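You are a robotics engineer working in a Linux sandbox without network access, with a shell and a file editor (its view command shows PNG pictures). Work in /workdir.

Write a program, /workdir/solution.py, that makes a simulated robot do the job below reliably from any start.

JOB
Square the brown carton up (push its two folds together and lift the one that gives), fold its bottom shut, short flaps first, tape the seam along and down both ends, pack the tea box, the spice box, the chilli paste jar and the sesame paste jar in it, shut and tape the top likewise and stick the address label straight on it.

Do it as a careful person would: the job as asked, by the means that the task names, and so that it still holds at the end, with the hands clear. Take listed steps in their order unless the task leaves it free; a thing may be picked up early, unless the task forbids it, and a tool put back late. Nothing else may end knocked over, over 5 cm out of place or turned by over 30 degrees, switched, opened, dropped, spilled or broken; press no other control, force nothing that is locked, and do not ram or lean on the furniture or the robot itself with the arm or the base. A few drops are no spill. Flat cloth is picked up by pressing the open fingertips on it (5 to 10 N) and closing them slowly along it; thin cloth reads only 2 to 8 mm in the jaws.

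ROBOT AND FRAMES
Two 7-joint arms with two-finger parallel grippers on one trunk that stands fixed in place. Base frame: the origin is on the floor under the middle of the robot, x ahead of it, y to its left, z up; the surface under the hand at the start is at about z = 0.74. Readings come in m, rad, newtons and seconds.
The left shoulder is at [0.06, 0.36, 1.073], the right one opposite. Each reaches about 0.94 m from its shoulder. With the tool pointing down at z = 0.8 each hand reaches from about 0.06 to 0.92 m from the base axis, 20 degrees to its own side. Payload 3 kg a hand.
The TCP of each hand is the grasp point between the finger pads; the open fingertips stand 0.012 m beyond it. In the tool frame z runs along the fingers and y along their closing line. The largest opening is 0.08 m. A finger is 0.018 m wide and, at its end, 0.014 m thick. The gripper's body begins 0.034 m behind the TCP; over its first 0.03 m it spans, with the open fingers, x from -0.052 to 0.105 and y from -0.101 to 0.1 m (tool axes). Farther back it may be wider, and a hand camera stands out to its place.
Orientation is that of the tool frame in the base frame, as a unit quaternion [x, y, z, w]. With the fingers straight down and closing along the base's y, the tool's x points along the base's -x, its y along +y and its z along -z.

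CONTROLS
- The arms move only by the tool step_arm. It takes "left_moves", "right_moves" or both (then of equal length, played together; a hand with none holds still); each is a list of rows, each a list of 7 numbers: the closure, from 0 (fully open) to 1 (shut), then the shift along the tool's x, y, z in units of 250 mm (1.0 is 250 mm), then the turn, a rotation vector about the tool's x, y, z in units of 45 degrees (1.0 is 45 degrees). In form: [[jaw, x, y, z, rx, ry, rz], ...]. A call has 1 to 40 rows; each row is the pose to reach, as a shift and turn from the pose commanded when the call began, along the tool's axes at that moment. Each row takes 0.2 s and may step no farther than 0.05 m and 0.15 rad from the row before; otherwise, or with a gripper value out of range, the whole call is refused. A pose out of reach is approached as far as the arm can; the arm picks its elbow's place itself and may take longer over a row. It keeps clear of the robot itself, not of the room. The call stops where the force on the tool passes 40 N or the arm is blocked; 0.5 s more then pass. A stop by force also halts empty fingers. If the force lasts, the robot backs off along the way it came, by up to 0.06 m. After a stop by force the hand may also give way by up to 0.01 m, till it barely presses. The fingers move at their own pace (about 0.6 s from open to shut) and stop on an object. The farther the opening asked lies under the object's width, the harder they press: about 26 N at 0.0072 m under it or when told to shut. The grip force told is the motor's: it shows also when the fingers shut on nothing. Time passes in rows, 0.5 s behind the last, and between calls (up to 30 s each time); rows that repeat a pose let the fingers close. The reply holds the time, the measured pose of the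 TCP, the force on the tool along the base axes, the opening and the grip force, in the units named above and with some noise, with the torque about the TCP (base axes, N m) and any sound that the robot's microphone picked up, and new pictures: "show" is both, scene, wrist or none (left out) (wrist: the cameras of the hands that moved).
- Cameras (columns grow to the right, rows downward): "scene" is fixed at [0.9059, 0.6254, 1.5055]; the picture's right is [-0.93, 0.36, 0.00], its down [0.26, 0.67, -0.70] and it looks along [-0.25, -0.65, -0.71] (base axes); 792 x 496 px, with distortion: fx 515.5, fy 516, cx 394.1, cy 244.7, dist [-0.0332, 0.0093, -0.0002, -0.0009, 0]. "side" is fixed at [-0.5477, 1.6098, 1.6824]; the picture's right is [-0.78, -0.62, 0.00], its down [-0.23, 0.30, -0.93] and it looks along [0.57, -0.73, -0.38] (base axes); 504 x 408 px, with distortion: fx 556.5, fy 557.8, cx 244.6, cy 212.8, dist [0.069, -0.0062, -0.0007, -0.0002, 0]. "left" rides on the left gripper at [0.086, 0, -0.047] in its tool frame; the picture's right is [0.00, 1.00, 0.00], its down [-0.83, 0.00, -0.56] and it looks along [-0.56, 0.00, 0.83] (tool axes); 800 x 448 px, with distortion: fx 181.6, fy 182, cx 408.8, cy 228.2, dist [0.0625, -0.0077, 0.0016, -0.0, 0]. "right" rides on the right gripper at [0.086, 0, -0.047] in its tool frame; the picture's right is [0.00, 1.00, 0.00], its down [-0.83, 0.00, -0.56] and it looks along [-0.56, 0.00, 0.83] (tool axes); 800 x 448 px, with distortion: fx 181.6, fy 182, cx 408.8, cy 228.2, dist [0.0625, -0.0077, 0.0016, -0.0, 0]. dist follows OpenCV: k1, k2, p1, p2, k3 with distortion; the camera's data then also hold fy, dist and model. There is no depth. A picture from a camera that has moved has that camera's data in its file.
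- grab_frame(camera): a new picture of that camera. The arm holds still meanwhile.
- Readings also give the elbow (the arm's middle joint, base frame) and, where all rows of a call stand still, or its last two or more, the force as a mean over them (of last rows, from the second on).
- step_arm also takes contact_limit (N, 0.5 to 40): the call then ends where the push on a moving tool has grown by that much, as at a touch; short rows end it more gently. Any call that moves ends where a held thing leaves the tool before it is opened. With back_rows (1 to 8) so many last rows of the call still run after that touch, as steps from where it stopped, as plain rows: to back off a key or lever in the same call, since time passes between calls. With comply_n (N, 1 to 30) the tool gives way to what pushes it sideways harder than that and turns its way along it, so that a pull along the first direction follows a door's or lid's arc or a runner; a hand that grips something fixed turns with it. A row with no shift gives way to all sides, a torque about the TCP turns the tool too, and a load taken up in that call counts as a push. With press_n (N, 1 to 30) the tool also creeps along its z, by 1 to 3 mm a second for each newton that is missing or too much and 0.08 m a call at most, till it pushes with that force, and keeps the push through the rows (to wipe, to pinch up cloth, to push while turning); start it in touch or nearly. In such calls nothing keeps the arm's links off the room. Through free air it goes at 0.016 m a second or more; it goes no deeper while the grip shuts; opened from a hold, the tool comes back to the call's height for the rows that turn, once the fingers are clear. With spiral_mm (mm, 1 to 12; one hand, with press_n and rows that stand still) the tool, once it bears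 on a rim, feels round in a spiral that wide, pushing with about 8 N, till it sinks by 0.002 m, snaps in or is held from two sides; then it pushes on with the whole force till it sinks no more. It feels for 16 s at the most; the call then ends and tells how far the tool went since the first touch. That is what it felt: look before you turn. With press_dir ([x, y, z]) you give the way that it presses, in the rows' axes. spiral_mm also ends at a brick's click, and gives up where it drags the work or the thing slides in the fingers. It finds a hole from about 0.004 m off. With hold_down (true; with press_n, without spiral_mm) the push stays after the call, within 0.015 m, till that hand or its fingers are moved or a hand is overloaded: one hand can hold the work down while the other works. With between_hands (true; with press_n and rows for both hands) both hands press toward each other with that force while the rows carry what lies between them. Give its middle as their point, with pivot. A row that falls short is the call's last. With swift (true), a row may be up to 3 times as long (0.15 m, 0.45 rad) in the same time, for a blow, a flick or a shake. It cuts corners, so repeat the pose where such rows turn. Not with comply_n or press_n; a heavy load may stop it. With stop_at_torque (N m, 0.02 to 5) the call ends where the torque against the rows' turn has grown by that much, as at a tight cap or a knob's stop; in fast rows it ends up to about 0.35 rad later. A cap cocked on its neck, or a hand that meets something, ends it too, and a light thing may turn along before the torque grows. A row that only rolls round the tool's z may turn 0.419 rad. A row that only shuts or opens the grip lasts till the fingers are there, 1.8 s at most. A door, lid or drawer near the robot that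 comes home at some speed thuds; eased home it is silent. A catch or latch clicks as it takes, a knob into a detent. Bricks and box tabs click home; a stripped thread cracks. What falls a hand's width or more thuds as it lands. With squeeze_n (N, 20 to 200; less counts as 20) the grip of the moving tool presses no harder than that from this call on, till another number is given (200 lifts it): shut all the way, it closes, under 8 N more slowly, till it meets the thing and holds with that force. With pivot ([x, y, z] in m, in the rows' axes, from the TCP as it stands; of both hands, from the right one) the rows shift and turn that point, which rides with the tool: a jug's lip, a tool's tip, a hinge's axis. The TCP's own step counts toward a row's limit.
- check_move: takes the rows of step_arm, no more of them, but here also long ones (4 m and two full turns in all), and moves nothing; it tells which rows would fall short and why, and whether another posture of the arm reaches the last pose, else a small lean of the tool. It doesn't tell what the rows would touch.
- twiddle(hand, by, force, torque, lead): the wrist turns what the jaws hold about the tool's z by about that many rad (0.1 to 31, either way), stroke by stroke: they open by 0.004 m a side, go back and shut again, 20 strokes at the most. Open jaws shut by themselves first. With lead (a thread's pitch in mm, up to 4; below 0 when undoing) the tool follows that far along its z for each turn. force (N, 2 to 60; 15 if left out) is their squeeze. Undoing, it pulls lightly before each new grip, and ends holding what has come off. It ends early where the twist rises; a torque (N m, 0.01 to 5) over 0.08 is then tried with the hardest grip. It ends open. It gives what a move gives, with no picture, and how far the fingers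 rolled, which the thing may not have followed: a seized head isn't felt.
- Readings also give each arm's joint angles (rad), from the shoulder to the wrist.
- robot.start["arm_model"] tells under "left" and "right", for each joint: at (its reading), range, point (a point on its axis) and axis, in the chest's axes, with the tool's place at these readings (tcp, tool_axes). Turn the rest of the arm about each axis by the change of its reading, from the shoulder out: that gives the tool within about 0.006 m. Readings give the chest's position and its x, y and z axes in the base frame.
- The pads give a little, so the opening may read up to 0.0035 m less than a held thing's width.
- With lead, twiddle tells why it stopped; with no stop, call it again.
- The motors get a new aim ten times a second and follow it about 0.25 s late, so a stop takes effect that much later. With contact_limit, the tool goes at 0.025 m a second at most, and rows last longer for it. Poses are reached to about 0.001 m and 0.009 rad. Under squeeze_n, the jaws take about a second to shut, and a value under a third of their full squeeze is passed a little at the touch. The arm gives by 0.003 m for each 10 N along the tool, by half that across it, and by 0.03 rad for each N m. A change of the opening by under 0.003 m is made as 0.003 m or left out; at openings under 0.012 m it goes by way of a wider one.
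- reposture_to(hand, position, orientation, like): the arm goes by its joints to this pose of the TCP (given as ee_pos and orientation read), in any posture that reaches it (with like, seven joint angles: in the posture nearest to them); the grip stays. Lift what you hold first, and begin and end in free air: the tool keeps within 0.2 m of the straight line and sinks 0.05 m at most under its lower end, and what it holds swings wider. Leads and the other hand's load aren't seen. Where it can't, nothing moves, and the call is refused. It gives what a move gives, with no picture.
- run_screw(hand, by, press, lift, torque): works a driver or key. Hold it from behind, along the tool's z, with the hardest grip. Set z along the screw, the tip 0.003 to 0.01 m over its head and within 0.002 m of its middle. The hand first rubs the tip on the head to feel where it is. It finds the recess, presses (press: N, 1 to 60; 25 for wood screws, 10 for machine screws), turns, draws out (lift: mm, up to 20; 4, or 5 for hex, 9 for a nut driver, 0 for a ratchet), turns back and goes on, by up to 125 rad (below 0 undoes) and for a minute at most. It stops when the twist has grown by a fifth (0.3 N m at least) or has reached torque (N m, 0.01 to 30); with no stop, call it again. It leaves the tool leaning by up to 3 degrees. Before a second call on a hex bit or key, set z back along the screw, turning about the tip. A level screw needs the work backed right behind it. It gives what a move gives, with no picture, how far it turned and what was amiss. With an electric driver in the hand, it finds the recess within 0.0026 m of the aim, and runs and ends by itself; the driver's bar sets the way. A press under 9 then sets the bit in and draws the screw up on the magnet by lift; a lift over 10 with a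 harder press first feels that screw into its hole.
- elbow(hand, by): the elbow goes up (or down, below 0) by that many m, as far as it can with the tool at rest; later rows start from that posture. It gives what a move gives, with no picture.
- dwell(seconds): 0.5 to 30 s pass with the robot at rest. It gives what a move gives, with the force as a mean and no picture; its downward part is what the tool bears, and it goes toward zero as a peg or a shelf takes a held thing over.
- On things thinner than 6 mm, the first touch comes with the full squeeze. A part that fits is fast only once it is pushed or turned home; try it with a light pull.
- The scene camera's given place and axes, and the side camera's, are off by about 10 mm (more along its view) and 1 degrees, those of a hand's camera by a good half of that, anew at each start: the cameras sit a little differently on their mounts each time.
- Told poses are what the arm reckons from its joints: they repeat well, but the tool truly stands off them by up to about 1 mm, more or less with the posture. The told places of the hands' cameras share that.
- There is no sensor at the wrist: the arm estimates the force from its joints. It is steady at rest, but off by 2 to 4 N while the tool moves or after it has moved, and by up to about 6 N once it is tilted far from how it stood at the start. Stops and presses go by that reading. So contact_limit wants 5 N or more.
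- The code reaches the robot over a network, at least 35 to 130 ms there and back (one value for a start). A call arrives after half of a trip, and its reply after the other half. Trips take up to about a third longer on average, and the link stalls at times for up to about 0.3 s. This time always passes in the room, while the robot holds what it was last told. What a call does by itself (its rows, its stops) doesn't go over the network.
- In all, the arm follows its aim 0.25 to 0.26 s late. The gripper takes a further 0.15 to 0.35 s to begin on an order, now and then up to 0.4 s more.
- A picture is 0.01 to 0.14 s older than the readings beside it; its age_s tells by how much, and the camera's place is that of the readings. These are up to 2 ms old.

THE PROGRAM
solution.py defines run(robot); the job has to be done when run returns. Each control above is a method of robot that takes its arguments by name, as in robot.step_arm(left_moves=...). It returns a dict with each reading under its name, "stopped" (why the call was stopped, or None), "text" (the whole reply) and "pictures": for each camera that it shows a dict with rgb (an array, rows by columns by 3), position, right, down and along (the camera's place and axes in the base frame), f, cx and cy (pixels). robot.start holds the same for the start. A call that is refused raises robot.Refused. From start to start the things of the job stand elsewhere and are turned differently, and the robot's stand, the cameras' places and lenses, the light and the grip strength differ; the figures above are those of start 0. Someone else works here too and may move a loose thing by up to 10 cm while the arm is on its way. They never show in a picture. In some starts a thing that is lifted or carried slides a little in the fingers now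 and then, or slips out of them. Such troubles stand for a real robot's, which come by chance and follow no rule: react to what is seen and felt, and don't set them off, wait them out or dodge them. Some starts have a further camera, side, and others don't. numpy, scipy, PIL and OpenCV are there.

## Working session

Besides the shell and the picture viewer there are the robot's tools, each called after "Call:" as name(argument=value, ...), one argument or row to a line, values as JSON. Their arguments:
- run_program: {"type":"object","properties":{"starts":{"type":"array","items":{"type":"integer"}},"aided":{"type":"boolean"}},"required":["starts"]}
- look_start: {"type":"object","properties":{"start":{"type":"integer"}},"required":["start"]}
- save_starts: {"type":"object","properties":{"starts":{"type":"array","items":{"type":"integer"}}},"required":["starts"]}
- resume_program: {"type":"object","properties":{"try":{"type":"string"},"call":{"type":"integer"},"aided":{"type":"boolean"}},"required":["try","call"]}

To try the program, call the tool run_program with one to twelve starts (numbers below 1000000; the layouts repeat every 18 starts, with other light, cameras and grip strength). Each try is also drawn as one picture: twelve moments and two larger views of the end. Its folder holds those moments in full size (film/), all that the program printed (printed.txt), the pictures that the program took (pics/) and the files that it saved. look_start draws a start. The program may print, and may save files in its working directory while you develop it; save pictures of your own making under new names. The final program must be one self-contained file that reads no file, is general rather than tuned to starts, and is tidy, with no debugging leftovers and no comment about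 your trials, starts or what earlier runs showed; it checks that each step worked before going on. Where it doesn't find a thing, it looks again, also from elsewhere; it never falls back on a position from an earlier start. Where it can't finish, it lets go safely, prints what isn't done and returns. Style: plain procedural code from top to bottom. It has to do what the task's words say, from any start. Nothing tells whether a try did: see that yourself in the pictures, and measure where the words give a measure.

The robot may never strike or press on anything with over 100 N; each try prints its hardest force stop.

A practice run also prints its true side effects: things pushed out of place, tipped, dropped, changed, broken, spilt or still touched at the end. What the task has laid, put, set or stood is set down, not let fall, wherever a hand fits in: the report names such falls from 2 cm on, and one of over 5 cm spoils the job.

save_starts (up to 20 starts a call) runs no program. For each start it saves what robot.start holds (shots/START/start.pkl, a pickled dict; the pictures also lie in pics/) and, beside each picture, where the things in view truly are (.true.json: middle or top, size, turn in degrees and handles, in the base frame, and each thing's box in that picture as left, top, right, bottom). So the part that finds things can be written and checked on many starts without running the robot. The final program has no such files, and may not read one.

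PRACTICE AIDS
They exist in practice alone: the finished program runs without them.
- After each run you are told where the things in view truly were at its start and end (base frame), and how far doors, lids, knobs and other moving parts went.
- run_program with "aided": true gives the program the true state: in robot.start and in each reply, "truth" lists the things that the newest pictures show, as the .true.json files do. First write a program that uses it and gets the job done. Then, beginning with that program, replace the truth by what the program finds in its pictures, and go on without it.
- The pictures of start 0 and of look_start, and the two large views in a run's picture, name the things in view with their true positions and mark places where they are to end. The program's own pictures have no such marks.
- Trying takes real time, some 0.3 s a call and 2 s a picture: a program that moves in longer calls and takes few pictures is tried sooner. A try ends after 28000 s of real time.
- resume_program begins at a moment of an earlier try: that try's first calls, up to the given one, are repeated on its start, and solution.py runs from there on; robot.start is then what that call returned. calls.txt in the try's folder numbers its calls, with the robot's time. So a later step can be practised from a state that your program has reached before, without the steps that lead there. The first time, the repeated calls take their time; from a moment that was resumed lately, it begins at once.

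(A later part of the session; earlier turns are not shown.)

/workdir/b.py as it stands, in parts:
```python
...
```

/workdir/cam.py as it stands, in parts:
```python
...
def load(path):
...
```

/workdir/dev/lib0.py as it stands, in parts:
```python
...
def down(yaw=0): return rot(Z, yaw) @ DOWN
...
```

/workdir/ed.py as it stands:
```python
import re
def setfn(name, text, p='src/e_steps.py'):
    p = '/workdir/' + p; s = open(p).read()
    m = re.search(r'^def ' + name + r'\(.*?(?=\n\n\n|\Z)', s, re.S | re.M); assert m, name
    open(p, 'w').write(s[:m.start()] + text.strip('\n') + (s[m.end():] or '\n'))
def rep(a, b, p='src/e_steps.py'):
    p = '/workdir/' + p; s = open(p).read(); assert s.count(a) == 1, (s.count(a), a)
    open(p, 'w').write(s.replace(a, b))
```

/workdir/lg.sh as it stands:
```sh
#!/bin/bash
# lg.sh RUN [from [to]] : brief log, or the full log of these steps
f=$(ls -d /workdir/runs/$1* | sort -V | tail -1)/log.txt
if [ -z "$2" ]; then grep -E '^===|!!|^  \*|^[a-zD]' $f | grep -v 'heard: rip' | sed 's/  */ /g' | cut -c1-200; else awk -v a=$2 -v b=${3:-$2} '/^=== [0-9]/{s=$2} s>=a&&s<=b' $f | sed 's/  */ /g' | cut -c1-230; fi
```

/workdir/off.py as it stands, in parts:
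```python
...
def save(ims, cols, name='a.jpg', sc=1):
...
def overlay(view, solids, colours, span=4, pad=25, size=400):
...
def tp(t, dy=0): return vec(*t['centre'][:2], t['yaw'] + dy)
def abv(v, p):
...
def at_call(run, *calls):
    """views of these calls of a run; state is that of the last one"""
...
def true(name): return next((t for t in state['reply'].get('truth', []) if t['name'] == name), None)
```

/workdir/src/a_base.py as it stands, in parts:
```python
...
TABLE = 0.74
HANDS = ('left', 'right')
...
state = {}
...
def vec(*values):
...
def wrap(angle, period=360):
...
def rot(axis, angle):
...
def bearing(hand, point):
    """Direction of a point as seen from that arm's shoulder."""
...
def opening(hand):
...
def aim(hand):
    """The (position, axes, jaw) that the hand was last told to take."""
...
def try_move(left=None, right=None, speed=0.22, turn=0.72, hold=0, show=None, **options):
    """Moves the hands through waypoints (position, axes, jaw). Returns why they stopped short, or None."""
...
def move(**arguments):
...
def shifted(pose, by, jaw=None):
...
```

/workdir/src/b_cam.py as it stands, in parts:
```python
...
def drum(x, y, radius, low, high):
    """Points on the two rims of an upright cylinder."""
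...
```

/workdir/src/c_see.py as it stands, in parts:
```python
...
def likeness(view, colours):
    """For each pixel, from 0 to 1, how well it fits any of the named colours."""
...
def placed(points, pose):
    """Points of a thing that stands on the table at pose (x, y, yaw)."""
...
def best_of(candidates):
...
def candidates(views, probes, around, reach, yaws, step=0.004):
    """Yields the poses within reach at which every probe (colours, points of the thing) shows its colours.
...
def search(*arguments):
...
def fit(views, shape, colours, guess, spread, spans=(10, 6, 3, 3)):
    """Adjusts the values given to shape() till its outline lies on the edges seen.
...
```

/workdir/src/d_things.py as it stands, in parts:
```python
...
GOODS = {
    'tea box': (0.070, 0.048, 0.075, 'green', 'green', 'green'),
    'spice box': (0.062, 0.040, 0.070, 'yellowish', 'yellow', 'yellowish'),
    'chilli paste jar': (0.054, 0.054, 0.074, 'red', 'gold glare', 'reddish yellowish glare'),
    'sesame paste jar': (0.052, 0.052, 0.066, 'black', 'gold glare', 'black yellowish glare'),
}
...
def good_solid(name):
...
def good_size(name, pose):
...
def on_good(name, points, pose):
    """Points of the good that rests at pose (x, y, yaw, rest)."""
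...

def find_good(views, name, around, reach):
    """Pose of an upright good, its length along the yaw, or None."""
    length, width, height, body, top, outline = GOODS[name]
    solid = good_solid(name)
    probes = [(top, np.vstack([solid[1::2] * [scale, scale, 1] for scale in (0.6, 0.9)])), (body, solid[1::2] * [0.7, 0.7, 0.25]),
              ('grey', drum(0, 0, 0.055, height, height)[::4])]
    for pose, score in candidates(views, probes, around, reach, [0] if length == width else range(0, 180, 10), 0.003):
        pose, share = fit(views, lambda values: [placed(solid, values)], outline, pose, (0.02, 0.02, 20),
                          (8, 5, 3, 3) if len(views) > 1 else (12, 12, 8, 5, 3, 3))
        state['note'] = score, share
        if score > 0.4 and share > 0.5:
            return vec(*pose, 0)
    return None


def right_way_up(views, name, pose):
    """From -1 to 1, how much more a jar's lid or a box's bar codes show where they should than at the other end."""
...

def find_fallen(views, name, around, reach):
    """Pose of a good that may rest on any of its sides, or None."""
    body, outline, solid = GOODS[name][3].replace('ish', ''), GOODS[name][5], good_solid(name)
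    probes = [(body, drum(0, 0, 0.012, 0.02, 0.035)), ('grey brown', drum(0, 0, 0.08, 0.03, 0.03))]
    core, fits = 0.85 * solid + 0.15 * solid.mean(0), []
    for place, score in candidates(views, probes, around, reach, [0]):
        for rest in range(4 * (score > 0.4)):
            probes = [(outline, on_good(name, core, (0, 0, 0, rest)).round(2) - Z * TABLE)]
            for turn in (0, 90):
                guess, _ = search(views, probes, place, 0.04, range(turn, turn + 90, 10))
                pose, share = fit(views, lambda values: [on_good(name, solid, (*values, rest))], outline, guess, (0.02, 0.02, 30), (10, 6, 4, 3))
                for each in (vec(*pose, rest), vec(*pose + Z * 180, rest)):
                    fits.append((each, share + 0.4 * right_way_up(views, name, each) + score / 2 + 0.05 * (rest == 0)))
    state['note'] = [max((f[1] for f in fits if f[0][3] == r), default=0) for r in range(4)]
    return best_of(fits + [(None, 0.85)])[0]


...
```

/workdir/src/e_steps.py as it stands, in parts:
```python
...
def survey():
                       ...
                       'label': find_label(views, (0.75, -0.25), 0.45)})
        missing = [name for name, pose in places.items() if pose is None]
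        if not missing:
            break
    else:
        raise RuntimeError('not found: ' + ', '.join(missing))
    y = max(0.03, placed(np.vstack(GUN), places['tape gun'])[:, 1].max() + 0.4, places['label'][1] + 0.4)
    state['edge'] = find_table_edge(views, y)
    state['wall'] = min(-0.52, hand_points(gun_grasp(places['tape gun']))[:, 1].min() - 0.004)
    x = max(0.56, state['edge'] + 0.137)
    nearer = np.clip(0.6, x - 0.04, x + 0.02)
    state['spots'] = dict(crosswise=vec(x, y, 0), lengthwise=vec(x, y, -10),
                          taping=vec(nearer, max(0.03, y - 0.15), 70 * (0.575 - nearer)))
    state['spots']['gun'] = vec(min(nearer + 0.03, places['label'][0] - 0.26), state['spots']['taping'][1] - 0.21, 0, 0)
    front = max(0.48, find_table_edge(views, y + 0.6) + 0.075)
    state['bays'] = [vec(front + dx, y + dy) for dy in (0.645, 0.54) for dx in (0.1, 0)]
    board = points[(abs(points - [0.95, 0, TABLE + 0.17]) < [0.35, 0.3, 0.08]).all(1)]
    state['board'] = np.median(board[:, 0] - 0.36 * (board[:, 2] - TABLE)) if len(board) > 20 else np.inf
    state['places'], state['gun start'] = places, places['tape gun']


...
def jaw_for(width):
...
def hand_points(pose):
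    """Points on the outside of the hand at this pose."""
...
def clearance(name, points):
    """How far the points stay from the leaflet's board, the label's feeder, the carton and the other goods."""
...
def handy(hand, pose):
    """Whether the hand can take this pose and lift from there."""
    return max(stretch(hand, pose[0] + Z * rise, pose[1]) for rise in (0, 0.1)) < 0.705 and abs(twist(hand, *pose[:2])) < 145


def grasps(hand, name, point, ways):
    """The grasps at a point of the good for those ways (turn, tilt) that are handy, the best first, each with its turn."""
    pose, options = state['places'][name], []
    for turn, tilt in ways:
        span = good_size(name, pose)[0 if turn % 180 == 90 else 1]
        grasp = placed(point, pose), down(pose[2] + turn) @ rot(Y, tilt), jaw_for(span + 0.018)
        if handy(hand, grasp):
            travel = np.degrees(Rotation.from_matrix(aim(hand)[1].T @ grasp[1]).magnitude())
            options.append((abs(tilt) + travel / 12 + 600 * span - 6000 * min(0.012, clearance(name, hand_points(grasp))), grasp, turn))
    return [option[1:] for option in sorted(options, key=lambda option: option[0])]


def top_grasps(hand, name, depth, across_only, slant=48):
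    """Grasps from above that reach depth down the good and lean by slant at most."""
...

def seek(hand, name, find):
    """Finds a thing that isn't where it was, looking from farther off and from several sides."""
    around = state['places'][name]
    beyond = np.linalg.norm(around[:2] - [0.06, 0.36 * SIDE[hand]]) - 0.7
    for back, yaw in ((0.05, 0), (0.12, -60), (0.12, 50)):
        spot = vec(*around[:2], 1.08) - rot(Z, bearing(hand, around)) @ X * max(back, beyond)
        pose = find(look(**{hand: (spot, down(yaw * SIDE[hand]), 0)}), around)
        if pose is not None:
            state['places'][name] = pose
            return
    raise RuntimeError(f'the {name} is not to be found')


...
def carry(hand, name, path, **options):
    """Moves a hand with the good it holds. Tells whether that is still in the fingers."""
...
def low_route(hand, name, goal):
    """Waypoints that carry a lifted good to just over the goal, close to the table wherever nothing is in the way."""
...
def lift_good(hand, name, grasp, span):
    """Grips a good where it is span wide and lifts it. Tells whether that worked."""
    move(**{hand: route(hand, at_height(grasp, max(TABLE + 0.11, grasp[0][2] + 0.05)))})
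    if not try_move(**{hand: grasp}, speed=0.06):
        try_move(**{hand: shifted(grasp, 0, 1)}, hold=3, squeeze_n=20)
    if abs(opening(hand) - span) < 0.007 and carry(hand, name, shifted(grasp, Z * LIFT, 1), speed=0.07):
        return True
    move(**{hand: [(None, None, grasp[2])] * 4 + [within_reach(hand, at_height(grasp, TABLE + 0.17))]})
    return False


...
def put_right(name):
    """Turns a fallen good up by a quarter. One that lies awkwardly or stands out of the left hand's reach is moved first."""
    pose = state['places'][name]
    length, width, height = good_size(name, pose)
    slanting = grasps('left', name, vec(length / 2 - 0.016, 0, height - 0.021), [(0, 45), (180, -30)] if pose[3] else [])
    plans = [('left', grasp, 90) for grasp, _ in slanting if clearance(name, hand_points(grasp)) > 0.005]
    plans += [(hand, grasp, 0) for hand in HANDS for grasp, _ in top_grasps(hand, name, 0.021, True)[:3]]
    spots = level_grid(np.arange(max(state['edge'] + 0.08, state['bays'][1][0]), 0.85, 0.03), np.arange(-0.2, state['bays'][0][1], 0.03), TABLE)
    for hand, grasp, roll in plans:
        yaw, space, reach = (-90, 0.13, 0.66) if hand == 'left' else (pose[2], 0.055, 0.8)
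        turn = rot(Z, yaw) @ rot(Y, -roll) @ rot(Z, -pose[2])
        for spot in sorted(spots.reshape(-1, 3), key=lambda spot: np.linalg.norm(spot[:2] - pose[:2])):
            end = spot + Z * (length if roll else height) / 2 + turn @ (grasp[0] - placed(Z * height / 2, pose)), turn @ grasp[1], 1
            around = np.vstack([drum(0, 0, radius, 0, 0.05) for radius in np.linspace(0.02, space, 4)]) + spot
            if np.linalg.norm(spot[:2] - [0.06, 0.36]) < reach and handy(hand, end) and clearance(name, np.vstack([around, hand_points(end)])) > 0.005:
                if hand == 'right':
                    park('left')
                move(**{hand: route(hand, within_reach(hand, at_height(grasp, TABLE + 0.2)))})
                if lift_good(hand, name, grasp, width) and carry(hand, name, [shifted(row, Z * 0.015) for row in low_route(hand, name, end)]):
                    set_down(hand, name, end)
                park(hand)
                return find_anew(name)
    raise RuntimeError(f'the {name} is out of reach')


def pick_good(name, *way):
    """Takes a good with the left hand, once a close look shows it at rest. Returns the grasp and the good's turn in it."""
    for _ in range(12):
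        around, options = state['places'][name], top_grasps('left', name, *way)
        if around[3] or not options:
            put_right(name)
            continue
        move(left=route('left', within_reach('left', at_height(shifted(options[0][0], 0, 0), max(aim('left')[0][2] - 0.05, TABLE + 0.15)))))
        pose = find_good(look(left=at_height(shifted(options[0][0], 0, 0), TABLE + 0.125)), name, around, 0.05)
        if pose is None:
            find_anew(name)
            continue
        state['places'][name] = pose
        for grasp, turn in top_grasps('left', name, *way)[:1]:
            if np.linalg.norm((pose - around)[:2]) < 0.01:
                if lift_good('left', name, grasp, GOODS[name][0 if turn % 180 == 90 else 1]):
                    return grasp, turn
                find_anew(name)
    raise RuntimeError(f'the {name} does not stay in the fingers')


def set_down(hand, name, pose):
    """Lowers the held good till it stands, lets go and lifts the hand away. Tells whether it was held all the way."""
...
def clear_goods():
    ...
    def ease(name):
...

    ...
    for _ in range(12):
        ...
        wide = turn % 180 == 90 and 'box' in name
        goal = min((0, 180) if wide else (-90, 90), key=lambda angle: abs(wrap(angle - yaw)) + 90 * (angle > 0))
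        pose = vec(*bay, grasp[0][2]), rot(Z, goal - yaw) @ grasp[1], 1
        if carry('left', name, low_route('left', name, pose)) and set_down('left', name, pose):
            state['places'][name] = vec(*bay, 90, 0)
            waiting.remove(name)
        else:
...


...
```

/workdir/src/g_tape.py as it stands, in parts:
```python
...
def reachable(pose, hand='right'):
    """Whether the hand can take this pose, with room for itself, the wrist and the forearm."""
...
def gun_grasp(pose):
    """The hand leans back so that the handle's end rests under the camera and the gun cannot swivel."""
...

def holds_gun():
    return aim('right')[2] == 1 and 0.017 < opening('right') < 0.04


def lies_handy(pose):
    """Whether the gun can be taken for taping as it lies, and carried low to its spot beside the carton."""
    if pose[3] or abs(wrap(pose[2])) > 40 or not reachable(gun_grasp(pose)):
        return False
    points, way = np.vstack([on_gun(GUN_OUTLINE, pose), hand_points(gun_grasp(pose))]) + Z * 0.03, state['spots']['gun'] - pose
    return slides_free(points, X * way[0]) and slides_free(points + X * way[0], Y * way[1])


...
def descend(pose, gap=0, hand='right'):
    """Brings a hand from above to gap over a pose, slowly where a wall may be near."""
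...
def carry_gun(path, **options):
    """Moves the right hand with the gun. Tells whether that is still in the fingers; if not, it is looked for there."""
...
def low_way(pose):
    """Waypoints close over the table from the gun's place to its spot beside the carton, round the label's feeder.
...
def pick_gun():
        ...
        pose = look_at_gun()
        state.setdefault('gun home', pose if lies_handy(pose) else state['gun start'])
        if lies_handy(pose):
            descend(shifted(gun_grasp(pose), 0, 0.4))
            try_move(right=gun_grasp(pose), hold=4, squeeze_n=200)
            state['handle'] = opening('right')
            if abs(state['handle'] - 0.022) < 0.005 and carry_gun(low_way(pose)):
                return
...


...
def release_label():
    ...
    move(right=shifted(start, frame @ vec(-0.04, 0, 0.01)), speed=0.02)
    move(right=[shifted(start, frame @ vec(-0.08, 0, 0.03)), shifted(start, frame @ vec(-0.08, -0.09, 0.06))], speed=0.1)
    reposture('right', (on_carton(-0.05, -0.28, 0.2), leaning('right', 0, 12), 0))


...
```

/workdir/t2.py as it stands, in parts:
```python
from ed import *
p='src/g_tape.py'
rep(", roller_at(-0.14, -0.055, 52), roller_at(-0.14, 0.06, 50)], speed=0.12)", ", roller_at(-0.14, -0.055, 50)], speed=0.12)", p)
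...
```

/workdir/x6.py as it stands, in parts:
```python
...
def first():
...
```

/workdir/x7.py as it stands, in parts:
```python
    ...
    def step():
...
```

View /workdir/pics/a.jpg

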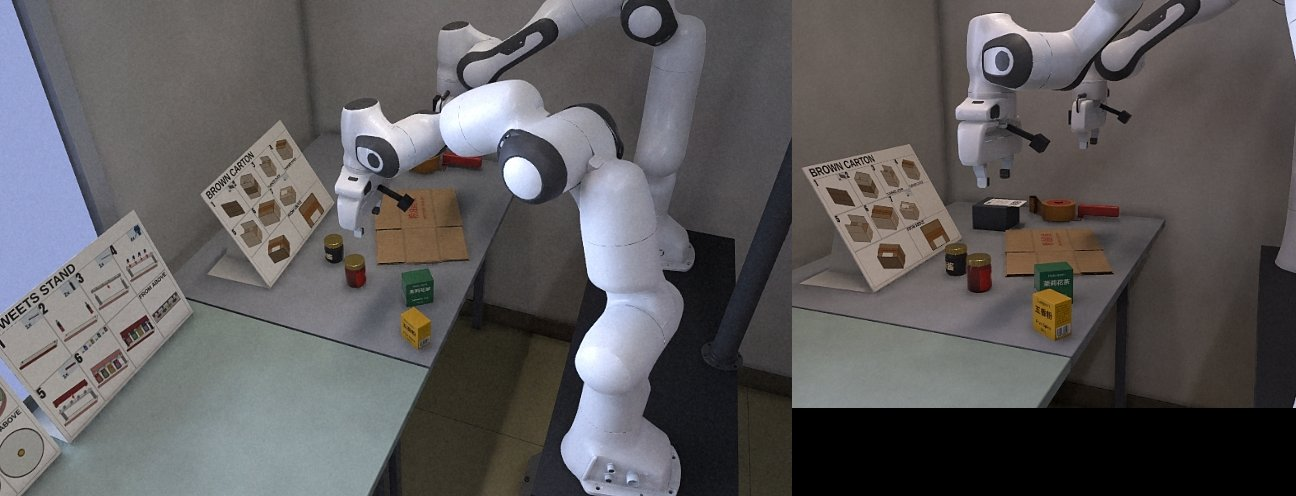

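```bash
cd /workdir && cat > /tmp/e2.py <<'EOF'
from ed import *
G='src/g_tape.py'; F='src/f_flaps.py'; D='src/d_things.py'
rep("hand_points(gun_grasp(places['tape gun']))[:, 1].min() - 0.004)", "hand_points(gun_grasp(places['tape gun']))[:, 1].min() + 0.018)")
rep("state['places'], state['gun start'] = places, places['tape gun']", "state['places'], state['gun start'] = places, drawn_in(places['tape gun'])")
rep('''def holds_gun():''', '''def drawn_in(pose):
    """Where the gun comes to lie when the fingers of a hand that has to keep off a wall close on it."""
    return pose + vec(0, np.clip(state['wall'] - hand_points(gun_grasp(pose))[:, 1].min(), 0, 0.018), 0, 0)


def holds_gun():''', G)
rep('''    if pose[3] or abs(wrap(pose[2])) > 40 or not reachable(gun_grasp(pose)):
        return False
''', '''    pose = drawn_in(pose)
    if pose[3] or abs(wrap(pose[2])) > 40 or not reachable(gun_grasp(pose)):
        return False
''', G)
rep('''        state.setdefault('gun home', pose if lies_handy(pose) else state['gun start'])
        if lies_handy(pose):
            descend(shifted(gun_grasp(pose), 0, 0.4))
            try_move(right=gun_grasp(pose), hold=4, squeeze_n=200)
            state['handle'] = opening('right')
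            if abs(state['handle'] - 0.022) < 0.005 and carry_gun(low_way(pose)):''',
'''        taken = drawn_in(pose)
        state.setdefault('gun home', taken if lies_handy(pose) else state['gun start'])
        if lies_handy(pose):
            descend(shifted(gun_grasp(taken), 0, jaw_for(0.048 + 2 * (taken - pose)[1])))
            try_move(right=gun_grasp(taken), hold=6, squeeze_n=200)
            state['handle'] = opening('right')
            if abs(state['handle'] - 0.022) < 0.005 and carry_gun(low_way(taken)):''', G)
rep("    if not try_move(**{hand: grasp}, speed=0.06):", "    if not try_move(**{hand: grasp}, speed=0.025, contact_limit=10):")
rep("        if handy(hand, grasp):\n", "        if handy(hand, grasp) and hand_points(grasp)[:, 2].min() > TABLE + 0.002:\n")
rep("        span = good_size(name, pose)[0 if turn % 180 == 90 else 1]\n", "        span = span_of(name, turn)\n")
rep("jaw_for(span + 0.018)", "jaw_for(span + 0.018 + 0.001 * abs(wrap(turn, 90)) * ('box' in name))")
rep('''def grasps(hand, name, point, ways):''', '''def span_of(name, turn):
    """How wide the good is between fingers that are turned so far from its yaw."""
    return good_size(name, state['places'][name])[int(abs(wrap(turn, 180)) < 45)]


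def grasps(hand, name, point, ways):''')
rep('''def seek(hand, name, find):''', '''def far_grasps(hand, name):
    """Grasps askew and short of the middle, for a good that is barely in reach. It turns to fit the fingers."""
    pose = state['places'][name]
    top, inward = Z * (good_size(name, pose)[2] - 0.013), rot(Z, bearing(hand, pose) - pose[2]) @ -X
    ways = [(turn + skew, tilt) for turn in (0, 180) for skew in (-30, -15, 0, 15, 30, 75, 90, 105) for tilt in (48, -48, 58)]
    return [option for inset in (0.01, 0.022) for option in grasps(hand, name, top + inward * inset, ways)]


def seek(hand, name, find):''')
rep('''    plans = [('left', grasp, 90) for grasp, _ in slanting if clearance(name, hand_points(grasp)) > 0.005]
    plans += [(hand, grasp, 0) for hand in HANDS for grasp, _ in top_grasps(hand, name, 0.021, True)[:3]]''',
'''    plans = [('left', option, 90) for option in slanting if clearance(name, hand_points(option[0])) > 0.005]
    plans += [(hand, option, 0) for hand in HANDS for option in top_grasps(hand, name, 0.021, True)[:3]]
    plans += [(hand, option, 0) for hand in HANDS for option in far_grasps(hand, name)[:3]]''')
rep("    for hand, grasp, roll in plans:", "    for hand, (grasp, across), roll in plans:")
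rep("    length, width, height = good_size(name, pose)\n    slanting", "    length, _, height = good_size(name, pose)\n    slanting")
rep("lift_good(hand, name, grasp, width) and carry(hand, name, [shifted(row, Z * 0.015) for row in low_route(hand, name, end)]):",
    "(lift_good(hand, name, grasp, span_of(name, across))\n                        and carry(hand, name, [shifted(row, Z * 0.015) for row in low_route(hand, name, end)])):")
rep("lift_good('left', name, grasp, GOODS[name][0 if turn % 180 == 90 else 1])", "lift_good('left', name, grasp, span_of(name, turn))")
rep("for rise in (0, 0.1)) < 0.705", "for rise in (0, 0.1)) < 0.709")
EOF
cp /tmp/e2.py e_tmp.py && python3 e_tmp.py && cat > /tmp/far.py <<'EOF'
import glob,pickle,sys
exec(''.join(open(f).read() for f in sorted(glob.glob('/workdir/src/*.py'))))
np.set_printoptions(precision=3,suppress=True)
R=pickle.load(open('/workdir/runs/087_start22/replies.pkl','rb')); state.update(pickle.loads(R[38][1])); state['reply']=R[38][0]
for n in ('tea box','sesame paste jar'):
  for x in (.92,.94,.956,.965):
    row=[]
    for yaw in range(-90,90,15):
        state['places'][n]=vec(x,.187,yaw,0)
        t=top_grasps('left',n,.016,False); f=far_grasps('left',n)
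        row.append('T' if t else '%d/%.0f'%(f[0][1],np.degrees(np.arccos(-f[0][0][1][2,2]))) if f else '-')
    print(n,x,*row)
EOF
python3 /tmp/far.py; cat x1.py x5.py
```

```text
tea box 0.92 T T 15/48 T T T T T -30/48 T T T
tea box 0.94 75/48 75/48 30/48 15/48 0/48 -15/48 -30/48 -30/48 -30/48 -30/48 270/48 255/48
tea box 0.956 75/48 75/48 30/48 15/48 0/48 -15/48 -30/48 -30/48 -30/48 285/48 270/48 255/48
tea box 0.965 - - - - - - - - - - - -
sesame paste jar 0.92 T T T T T T T T T T T T
sesame paste jar 0.94 90/48 75/48 255/58 30/48 30/48 15/48 0/48 -15/48 -30/48 150/58 285/48 285/48
sesame paste jar 0.956 75/48 - - 30/48 15/48 0/48 -15/48 -30/48 - - 285/48 270/48
sesame paste jar 0.965 - - - - - - - - - - - -
def attempt(step, robot):
    step()
def attempt(step, robot):
    step()
def tip_all():
    """lays the goods down in various ways"""
    seed = int(state['reply']['left_ee_pos'][0] * 1e5) + int(state['grey']['left'][0] * 100); rng = np.random.default_rng(seed)
    for k, name in enumerate(sorted(GOODS, key=lambda n: state['places'][n][1])):
        pose = state['places'][name]; L, W, H = GOODS[name][:3]
        across = rng.random() < .0 or 'jar' in name
        g = placed(Z * (H - .016), pose), down(0 if across else -90), 0
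        move(left=route('left', shifted(g, Z * .1))); move(left=g, speed=.08); move(left=(None, None, 1), hold=4, squeeze_n=20)
        spot = vec(state['bays'][0][0] - .03 + .13 * (k % 2), state['bays'][2][1] - .34 + .1 * k, 0)
        try_move(left=[shifted(aim('left'), Z * .02), (placed(Z * (H + .004), spot), down(-90), 1)]); set_down('left', name, (placed(Z * (H - .016), spot), down(-90), 1))
        T = W if across else L; g = placed(Z * (H - .016) + Y * (T / 2 - .022), spot), down(-90) @ rot(Y, -45), 0
        move(left=[shifted(g, Z * .1), shifted(g, -g[1][:, 2] * .05)]); move(left=g, speed=.06); move(left=(None, None, 1), hold=4, squeeze_n=20)
        yaw = rng.uniform(-130, -30); T = W if across else L
        e = placed(Z * (T - .021) + X * (H / 2 - .016), (*spot[:2], yaw)), down(yaw) @ rot(Y, 45), 1
        try_move(left=[shifted(aim('left'), Z * .03), shifted(e, Z * .04)]); set_down('left', name, e)
        state['places'][name] = spot
        look(left=(placed((-.05, 0, .34), spot), down(), 0)); look(left=(placed((0, 0, .2), spot), down(), 0)); look(left=(placed((0, 0, .125), spot), down(), 0)); look(left=(placed((0, 0, .125), spot), down(-120), 0))
STEPS[2] = ('tip', tip_all)
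def again():
    tip_all(); del state['waiting']; state['bays'] = [b + vec(0, .08) for b in state['bays']]
    for name in GOODS: state['places'][name] = vec(*state['places'][name][:2], 0, 0)
    for name in GOODS: find_anew(name)
    clear_goods()
STEPS[2] = ('tip', again)
```

```bash
cd /workdir && cat > e_tmp.py <<'EOF'
from ed import *
G='src/g_tape.py'; F='src/f_flaps.py'; D='src/d_things.py'
setfn('grasps', '''
def grasps(hand, name, point, ways):
    """The grasps at a point of the good for those ways (turn, tilt) that are handy, the best first, each with its turn."""
    pose, options = state['places'][name], []
    for turn, tilt in ways:
        span, skew = span_of(name, turn), abs(wrap(turn, 90)) * (span_of(name, 0) != span_of(name, 90))
        grasp = placed(point, pose), down(pose[2] + turn) @ rot(Y, tilt), jaw_for(span + 0.018 + skew / 1000)
        if handy(hand, grasp) and hand_points(grasp)[:, 2].min() > TABLE + 0.002:
            travel = np.degrees(Rotation.from_matrix(aim(hand)[1].T @ grasp[1]).magnitude())
            free = min(0.012, clearance(name, hand_points(grasp)))
            options.append((abs(tilt) + skew + travel / 12 + 600 * span - 6000 * free, grasp, turn))
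    return [option[1:] for option in sorted(options, key=lambda option: option[0])]
''')
rep("    ways = [(turn + skew, tilt) for turn in (0, 180) for skew in (-30, -15, 0, 15, 30, 75, 90, 105) for tilt in (48, -48, 58)]",
    "    ways = [(turn, tilt) for turn in range(0, 360, 5) for tilt in (48, -48) if 'jar' in name or not 30 < abs(wrap(turn, 180)) < 75]")
rep('''    move(right=[shifted(start, frame @ vec(-0.08, 0, 0.03)), shifted(start, frame @ vec(-0.08, -0.09, 0.06))], speed=0.1)
''', '''    move(right=[shifted(start, frame @ vec(-0.07, -0.015, 0.012)), shifted(start, frame @ vec(-0.07, -0.13, 0.03))], speed=0.1)
''', G)
EOF
python3 e_tmp.py && python3 /tmp/far.py && cat > x8.py <<'EOF'
_fa, _n = find_anew, []
def find_anew(name):
    _fa(name); _n.append(1)
    if state['places'][name][3]: raise KeyError('stop')
def attempt(step, robot):
    step()
EOF
python3 b.py 0 1 x=x8.py
```

```text
tea box 0.92 T T 5/48 T T T T T 0/48 T T T
tea box 0.94 90/48 90/48 20/48 5/48 0/48 0/48 0/48 0/48 345/48 275/48 270/48 270/48
tea box 0.956 90/48 85/48 30/48 15/48 0/48 0/48 0/48 355/48 340/48 285/48 270/48 270/48
tea box 0.965 - - - - - - - - - - - -
sesame paste jar 0.92 T T T T T T T T T T T T
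sesame paste jar 0.94 90/48 75/48 60/48 45/48 30/48 15/48 0/48 345/48 330/48 315/48 300/48 285/48
sesame paste jar 0.956 85/48 70/48 55/48 40/48 25/48 10/48 355/48 340/48 325/48 310/48 295/48 280/48
sesame paste jar 0.965 - - - - - - - - - - - -
```

Call:
run_program(
  starts=[22,33],
  aided=true,
)

```text
start 22: the program ran to its end; ended at 144 s after 62 calls; force stops 1, the hardest at 45 N; side effects: none; picture: runs/088_start22/film.png
truly, at the start (base frame, m): brown carton middle [0.642, 0.007, 0.742], turned -78.0 degrees; tea box middle [0.889, 0.156, 0.777], turned -61.0 degrees; brown carton inside top [0.599, -0.003, 0.818], turned -78.0 degrees; spice box middle [0.777, 0.207, 0.775], turned -36.0 degrees; chilli paste jar middle [0.675, 0.218, 0.777], turned -146.0 degrees; sesame paste jar middle [0.57, 0.171, 0.773], turned 110.0 degrees; address label middle [0.929, -0.334, 0.815], turned -91.0 degrees; brown carton back bottom flap middle [0.588, -0.159, 0.751], turned to 0.0 degrees (shut 90.0, open 0.0); brown carton back wall middle [0.675, -0.14, 0.751], turned to 178.0 degrees (shut 90.0, open 0.0); brown carton front bottom flap middle [0.556, -0.012, 0.742], turned to 0.0 degrees (shut 90.0, open 0.0); brown carton left bottom flap middle [0.553, 0.018, 0.748], turned to 0.0 degrees (shut 90.0, open 0.0); brown carton back top flap middle [0.761, -0.121, 0.751], turned to 0.0 degrees (shut 90.0, open 0.0); brown carton left wall middle [0.636, 0.036, 0.748], turned to 2.0 degrees (shut 90.0, open 0.0); brown carton left top flap middle [0.719, 0.054, 0.748], turned to 0.0 degrees (shut 90.0, open 0.0); red tape gun middle [0.693, -0.472, 0.769], turned 4.0 degrees; brown carton front top flap middle [0.729, 0.026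, 0.742], turned to 0.0 degrees (shut 90.0, open 0.0)
truly, at the end (base frame, m): brown carton middle [0.642, 0.007, 0.742], turned -78.0 degrees; tea box middle [0.571, 0.605, 0.777], turned -90.0 degrees; brown carton inside top [0.599, -0.003, 0.818], turned -78.0 degrees; spice box middle [0.573, 0.715, 0.775], turned -89.0 degrees; chilli paste jar middle [0.672, 0.711, 0.777], turned 121.0 degrees; sesame paste jar middle [0.672, 0.605, 0.773], turned 101.0 degrees; address label middle [0.929, -0.334, 0.815], turned -91.0 degrees; red tape gun middle [0.693, -0.472, 0.769], turned 4.0 degrees; brown carton right bottom flap middle [0.598, -0.187, 0.744], turned to -0.0 degrees (shut 90.0, open 0.0); brown carton back bottom flap middle [0.588, -0.159, 0.751], turned to 0.0 degrees (shut 90.0, open 0.0); brown carton right wall middle [0.681, -0.169, 0.744], turned to 2.0 degrees (shut 90.0, open 0.0); brown carton back wall middle [0.675, -0.14, 0.751], turned to 178.0 degrees (shut 90.0, open 0.0)
truly, parts that move: brown carton back bottom flap turns from 90 (shut) to 0 (open) degrees: 0 at the start, 0 to 0 on the way, 0 at the end; brown carton back wall turns from 90 (shut) to 0 (open) degrees: 178 at the start, 178 to 178 on the way, 178 at the end; brown carton front bottom flap turns from 90 (shut) to 0 (open) degrees: 0 at the start, 0 to 0 on the way, 0 at the end; brown carton left bottom flap turns from 90 (shut) to 0 (open) degrees: 0 at the start, 0 to 0 on the way, 0 at the end; brown carton back top flap turns from 90 (shut) to 0 (open) degrees: 0 at the start, 0 to 0 on the way, 0 at the end; brown carton left wall turns from 90 (shut) to 0 (open) degrees: 2 at the start, 2 to 2 on the way, 2 at the end; brown carton left top flap turns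 from 90 (shut) to 0 (open) degrees: 0 at the start, 0 to 0 on the way, 0 at the end; brown carton front top flap turns from 90 (shut) to 0 (open) degrees: 0 at the start, 0 to 0 on the way, 0 at the end

start 33: the program ran to its end; ended at 41 s after 11 calls; force stops 0; side effects: none; picture: runs/088_start33/film.png
truly, at the start (base frame, m): brown carton middle [0.626, -0.036, 0.742], turned -112.0 degrees; tea box middle [0.746, 0.101, 0.777], turned -85.0 degrees; brown carton inside top [0.585, -0.02, 0.818], turned -112.0 degrees; spice box middle [0.699, 0.339, 0.775], turned 161.0 degrees; chilli paste jar middle [0.704, 0.268, 0.777], turned 176.0 degrees; sesame paste jar middle [0.796, 0.208, 0.773], turned -28.0 degrees; address label middle [0.8, -0.31, 0.815], turned -90.0 degrees; brown carton back bottom flap middle [0.488, -0.142, 0.751], turned to 0.0 degrees (shut 90.0, open 0.0); brown carton back wall middle [0.57, -0.175, 0.751], turned to 178.0 degrees (shut 90.0, open 0.0); brown carton right bottom flap middle [0.48, -0.171, 0.744], turned to -0.0 degrees (shut 90.0, open 0.0); brown carton front bottom flap middle [0.544, -0.003, 0.742], turned to 0.0 degrees (shut 90.0, open 0.0); brown carton left bottom flap middle [0.559, 0.024, 0.748], turned to 0.0 degrees (shut 90.0, open 0.0); brown carton back top flap middle [0.653, -0.208, 0.751], turned to 0.0 degrees (shut 90.0, open 0.0); brown carton left wall middle [0.638, -0.008, 0.748], turned to 2.0 degrees (shut 90.0, open 0.0); brown carton front top flap middle [0.709, -0.069, 0.742], turned to 0.0 degrees (shut 90.0, open 0.0); brown carton left top flap middle [0.716, -0.04, 0.748], turned to 0.0 degrees (shut 90.0, open 0.0)
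truly, at the end (base frame, m): brown carton middle [0.626, -0.036, 0.742], turned -112.0 degrees; tea box middle [0.746, 0.101, 0.777], turned -85.0 degrees; brown carton inside top [0.585, -0.02, 0.818], turned -112.0 degrees; spice box middle [0.699, 0.339, 0.775], turned 161.0 degrees; chilli paste jar middle [0.704, 0.268, 0.777], turned 176.0 degrees; sesame paste jar middle [0.796, 0.208, 0.773], turned -28.0 degrees; address label middle [0.8, -0.31, 0.815], turned -90.0 degrees; brown carton back top flap middle [0.653, -0.208, 0.751], turned to 0.0 degrees (shut 90.0, open 0.0); brown carton back wall middle [0.57, -0.175, 0.751], turned to 178.0 degrees (shut 90.0, open 0.0); label feeder middle [0.826, -0.31, 0.777], turned -90.0 degrees; brown carton front top flap middle [0.709, -0.069, 0.742], turned to 0.0 degrees (shut 90.0, open 0.0); brown carton back bottom flap middle [0.488, -0.142, 0.751], turned to 0.0 degrees (shut 90.0, open 0.0); brown carton left top flap middle [0.716, -0.04, 0.748], turned to 0.0 degrees (shut 90.0, open 0.0); brown carton right bottom flap middle [0.48, -0.171, 0.744], turned to -0.0 degrees (shut 90.0, open 0.0); red tape gun middle [0.629, -0.448, 0.769], turned 5.0 degrees; brown carton left wall middle [0.638, -0.008, 0.748], turned to 2.0 degrees (shut 90.0, open 0.0)
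truly, parts that move: brown carton back bottom flap turns from 90 (shut) to 0 (open) degrees: 0 at the start, 0 to 0 on the way, 0 at the end; brown carton back wall turns from 90 (shut) to 0 (open) degrees: 178 at the start, 178 to 178 on the way, 178 at the end; brown carton right bottom flap turns from 90 (shut) to 0 (open) degrees: -0 at the start, -0 to -0 on the way, -0 at the end; brown carton front bottom flap turns from 90 (shut) to 0 (open) degrees: 0 at the start, 0 to 0 on the way, 0 at the end; brown carton left bottom flap turns from 90 (shut) to 0 (open) degrees: 0 at the start, 0 to 0 on the way, 0 at the end; brown carton back top flap turns from 90 (shut) to 0 (open) degrees: 0 at the start, 0 to 0 on the way, 0 at the end; brown carton left wall turns from 90 (shut) to 0 (open) degrees: 2 at the start, 2 to 2 on the way, 2 at the end; brown carton front top flap turns from 90 (shut) to 0 (open) degrees: 0 at the start, 0 to 0 on the way, 0 at the end
```

```bash
cd /workdir && ./lg.sh 088_start22 1 | sed 's/ |C.*//' | cut -c1-150 | tail -32 | head -24; cat > /tmp/v.py <<'EOF'
exec(open('/workdir/off.py').read())
ims=[]
for n in (8,9,10,11):
    v,=at_call('088_start33',n); t=true('spice box'); s=[placed(good_solid('spice box'),tp(t))]
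    ims.append(overlay(v,s,'yellowish',pad=40,size=330))
    print(n,[abv(v,placed(p,tp(t))) for p in ((0,0,.07),(.02,.012,.07),(.031,0.01,.055),(-.031,0.01,.055),(0.02,.02,.06),(0.02,-.02,.06))])
for n in (8,9,10,11):
    v,=at_call('088_start33',n); l=likeness(v,'yellowish'); v['rgb']=np.uint8(np.dstack([l,likeness(v,'yellow'),likeness(v,'glare')])*255)
    ims.append(overlay(v,s,'yellowish',pad=40,size=330))
save(ims,4)
EOF
python3 /tmp/v.py
```

```text
[36] l:672,605,898 e1,0,-2 F0,2,1 w60 
[37] l:891,157,890 F1,5,1 w80 
[38] l:891,156,865 F1,4,1 w80
 * good tea box 890,156 118.9 0.0 (82 100) true 889,156,777 y-61 t0 
[39] l:890,156,849 F1,3,1 w66 
[40] l:890,156,799 F2,3,2 w66 Sl704 
[41] l:891,156,799 F3,1,3 w47 Sl704 
[42] l:890,156,824 F2,3,-2 w47 
[43] l:570,605,894 e-2,0,-0 F2,3,-2 w47 
[44] l:572,607,827 e1,2,13 F3,4,1 w47 !!stopped in row 5 (left hand): the force on the tool passed its limit at 45 N (the readings are from after the 
[45] l:570,605,909 F3,2,-1 w56 
[46] l:526,587,1080 e-1,2,-0 F0,2,-2 w80
 * fallen tea box 575,611 97.7 0.0 (150 145 134 145) true 576,610,777 y-83 t0 
[47] l:505,612,930 F0,4,-1 w80
[48] l:575,680,930 F1,3,-0 w80
 * fallen tea box 576,611 97.2 0.0 (177 113 96 102) true 576,610,777 y-83 t0 
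[49] l:576,611,890 F1,3,-1 w80 
[50] l:576,610,864 F0,2,1 w80
 * good tea box 576,610 97.3 0.0 (85 87) true 576,610,777 y-83 t0 
[51] l:576,610,850 F2,1,1 w66 
[52] l:576,610,799 F2,1,0 w66 
[53] l:576,610,799 F1,2,0 w47 
[54] l:576,610,824 F2,1,-2 w47 
[55] l:571,605,825 F2,2,-1 w47 
8 ['146,109,35=0.22 1.00 1.3', '143,106,36=0.23 0.94 1.2', '96,65,15=0.31 1.22 0.8', '103,69,20=0.31 1.05 0.9', '76,54,21=0.26 0.77 0.7', '156,116,40=0.22 0.95 1.3']
9 ['209,153,57=0.24 0.90 1.8', '194,145,55=0.22 0.87 1.7', '113,88,49=0.17 0.50 1.0', '222,164,62=0.23 0.88 1.9', '115,89,56=0.18 0.38 1.0', '194,156,86=0.15 0.52 1.7']
10 ['208,154,59=0.23 0.87 1.8', '179,133,50=0.22 0.87 1.5', '99,72,20=0.24 1.08 0.9', '212,155,53=0.24 0.97 1.8', '99,74,54=0.22 0.25 0.9', '194,147,76=0.21 0.58 1.7']
11 ['188,136,41=0.25 1.08 1.6', '192,139,39=0.25 1.14 1.6', '111,97,84=0.07 0.10 1.0', '189,138,47=0.24 0.97 1.6', '194,140,41=0.25 1.10 1.7', '146,116,27=0.16 1.29 1.3']
(660, 1320, 3)
```

View /workdir/pics/a.jpg

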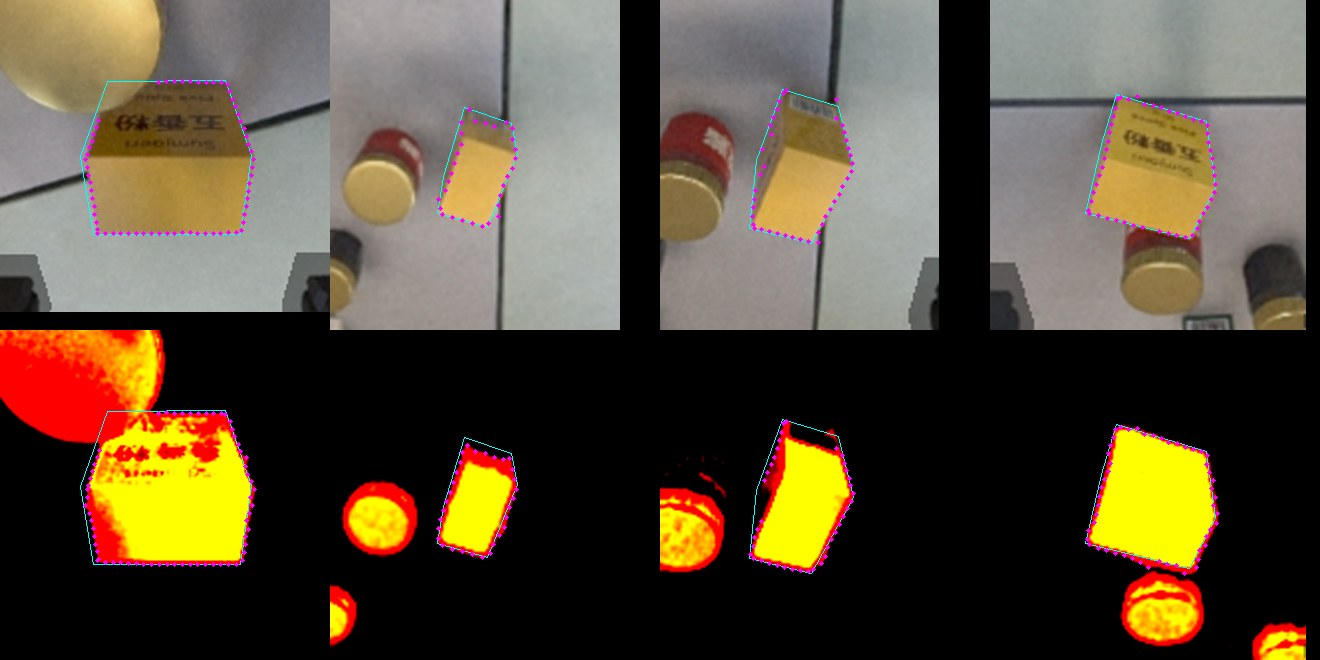

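```bash
cd /workdir && cat > e_tmp.py <<'EOF'
from ed import *
G='src/g_tape.py'; F='src/f_flaps.py'; D='src/d_things.py'
setfn('find_good', '''
def fit_good(views, name, place, rest):
    """Poses near a place at which the outline of the good in this rest fits, each with the share that is confirmed."""
    outline, solid = GOODS[name][5], good_solid(name)
    core = on_good(name, 0.9 * solid + 0.1 * solid.mean(0), (0, 0, 0, rest))
    core[:, 2] = (2 * (core[:, 2] - TABLE)).round(2) / 2
    guesses = [search(views, [(outline, core)], place, 0.03, range(turn, turn + 45, 9), 0.003)[0]
               for turn in range(0, 1 if 'jar' in name and rest in (0, 3) else 180, 45)]
    return [fit(views, lambda values: [on_good(name, solid, (*values, rest))], outline, guess, (0.02, 0.02, 30), (12, 8, 5, 3))
            for guess in guesses]


def find_good(views, name, around, reach):
    """Pose of an upright good, its length along the yaw, or None. A whole pose given as around is tried first."""
    length, width, height, body, top, outline = GOODS[name]
    solid = good_solid(name)
    probes = [(top, np.vstack([solid[1::2] * [scale, scale, 1] for scale in (0.6, 0.9)])), (body, solid[1::2] * [0.7, 0.7, 0.25]),
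              ('grey', drum(0, 0, 0.055, height, height)[::4])]
    for place, score in candidates(views, probes, around, reach, [0] if length == width else range(0, 180, 10), 0.003):
        fits = [fit(views, lambda values: [placed(solid, values)], outline, guess, (0.02, 0.02, 20),
                    (8, 5, 3, 3) if len(views) > 1 else (12, 12, 8, 5, 3, 3)) for guess in (place, around[:3]) if len(guess) == 3]
        pose, share = best_of(fits if best_of(fits)[1] > 0.65 else fits + fit_good(views, name, place, 0))
        state['note'] = score, share
        if score > 0.4 and share > 0.5:
            return vec(*pose, 0)
    return None
''', D)
rep(" A whole pose given as around is tried first.", " A whole pose given as around is tried as well.", D)
setfn('find_fallen', '''
def find_fallen(views, name, around, reach):
    """Pose of a good that may rest on any of its sides, or None."""
    probes = [(GOODS[name][3].replace('ish', ''), drum(0, 0, 0.012, 0.02, 0.035)), ('grey brown', drum(0, 0, 0.08, 0.03, 0.03))]
    fits = []
    for place, score in candidates(views, probes, around, reach, [0]):
        for rest in range(4 * (score > 0.4)):
            for pose, share in fit_good(views, name, place, rest):
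                for each in (vec(*pose, rest), vec(*pose + Z * 180, rest)):
                    fits.append((each, share + 0.4 * right_way_up(views, name, each) + score / 2 + 0.05 * (rest == 0)))
    state['note'] = [max((f[1] for f in fits if f[0][3] == r), default=0) for r in range(4)]
    return best_of(fits + [(None, 0.85)])[0]
''', D)
rep('''        goal = min((0, 180) if wide else (-90, 90), key=lambda angle: abs(wrap(angle - yaw)) + 90 * (angle > 0))
        pose = vec(*bay, grasp[0][2]), rot(Z, goal - yaw) @ grasp[1], 1
        if carry('left', name, low_route('left', name, pose)) and set_down('left', name, pose):
            state['places'][name] = vec(*bay, 90, 0)''',
'''        poses = {goal: (vec(*bay, grasp[0][2]), rot(Z, goal - yaw) @ grasp[1], 1) for goal in (-90, 0, 90, 180)}
        goal = min(poses, key=lambda goal: (-min(0.004, clearance(name, hand_points(shifted(poses[goal], 0, grasp[2])))),
                                            wide != (goal % 180 == 0), abs(wrap(goal - yaw)) + 90 * (goal > 0)))
        if carry('left', name, low_route('left', name, poses[goal])) and set_down('left', name, poses[goal]):
            state['places'][name] = vec(*bay, goal - turn, 0)''')
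EOF
python3 e_tmp.py; cat > /tmp/v.py <<'EOF'
exec(open('/workdir/off.py').read())
def T(f,*a):
    t=time.time(); r=f(*a); print(f.__name__,r,np.round(state['note'],2),round(time.time()-t,1))
for run,name,c in (('088_start33','spice box',(8,9,10,11)),('088_start22','tea box',(50,46,47,48))):
    v=at_call(run,c[0]); print(tp(true(name))); T(find_good,v,name,state['places'][name],.05);  T(find_good,v,name,state['places'][name][:2],.05)
    v=at_call(run,c[1]); T(find_fallen,v,name,state['places'][name],.3)
    v=at_call(run,*c[2:]); T(find_fallen,v,name,state['places'][name],.05)
EOF
python3 /tmp/v.py
```

```text
[  0.699   0.339 161.   ]
find_good [  0.6981   0.3395 160.2708   0.    ] [0.77 0.88] 0.1
find_good [  0.6981   0.3395 160.1986   0.    ] [0.77 0.88] 0.1
find_fallen [  0.7004   0.3407 164.4396   0.    ] [1.59 1.34 1.22 1.07] 1.5
find_fallen [  0.6997   0.3391 -18.0502   0.    ] [1.6  1.01 1.08 1.09] 2.1
[  0.576   0.61  -83.   ]
find_good [ 0.5761  0.6102 97.2917  0.    ] [0.85 0.87] 0.1
find_good [ 0.5761  0.6102 97.2917  0.    ] [0.85 0.87] 0.0
find_fallen [ 0.5754  0.6105 97.7725  0.    ] [1.5  1.45 1.32 1.45] 1.3
find_fallen [ 0.5755  0.6109 97.1964  0.    ] [1.77 1.15 1.02 1.02] 2.1
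```

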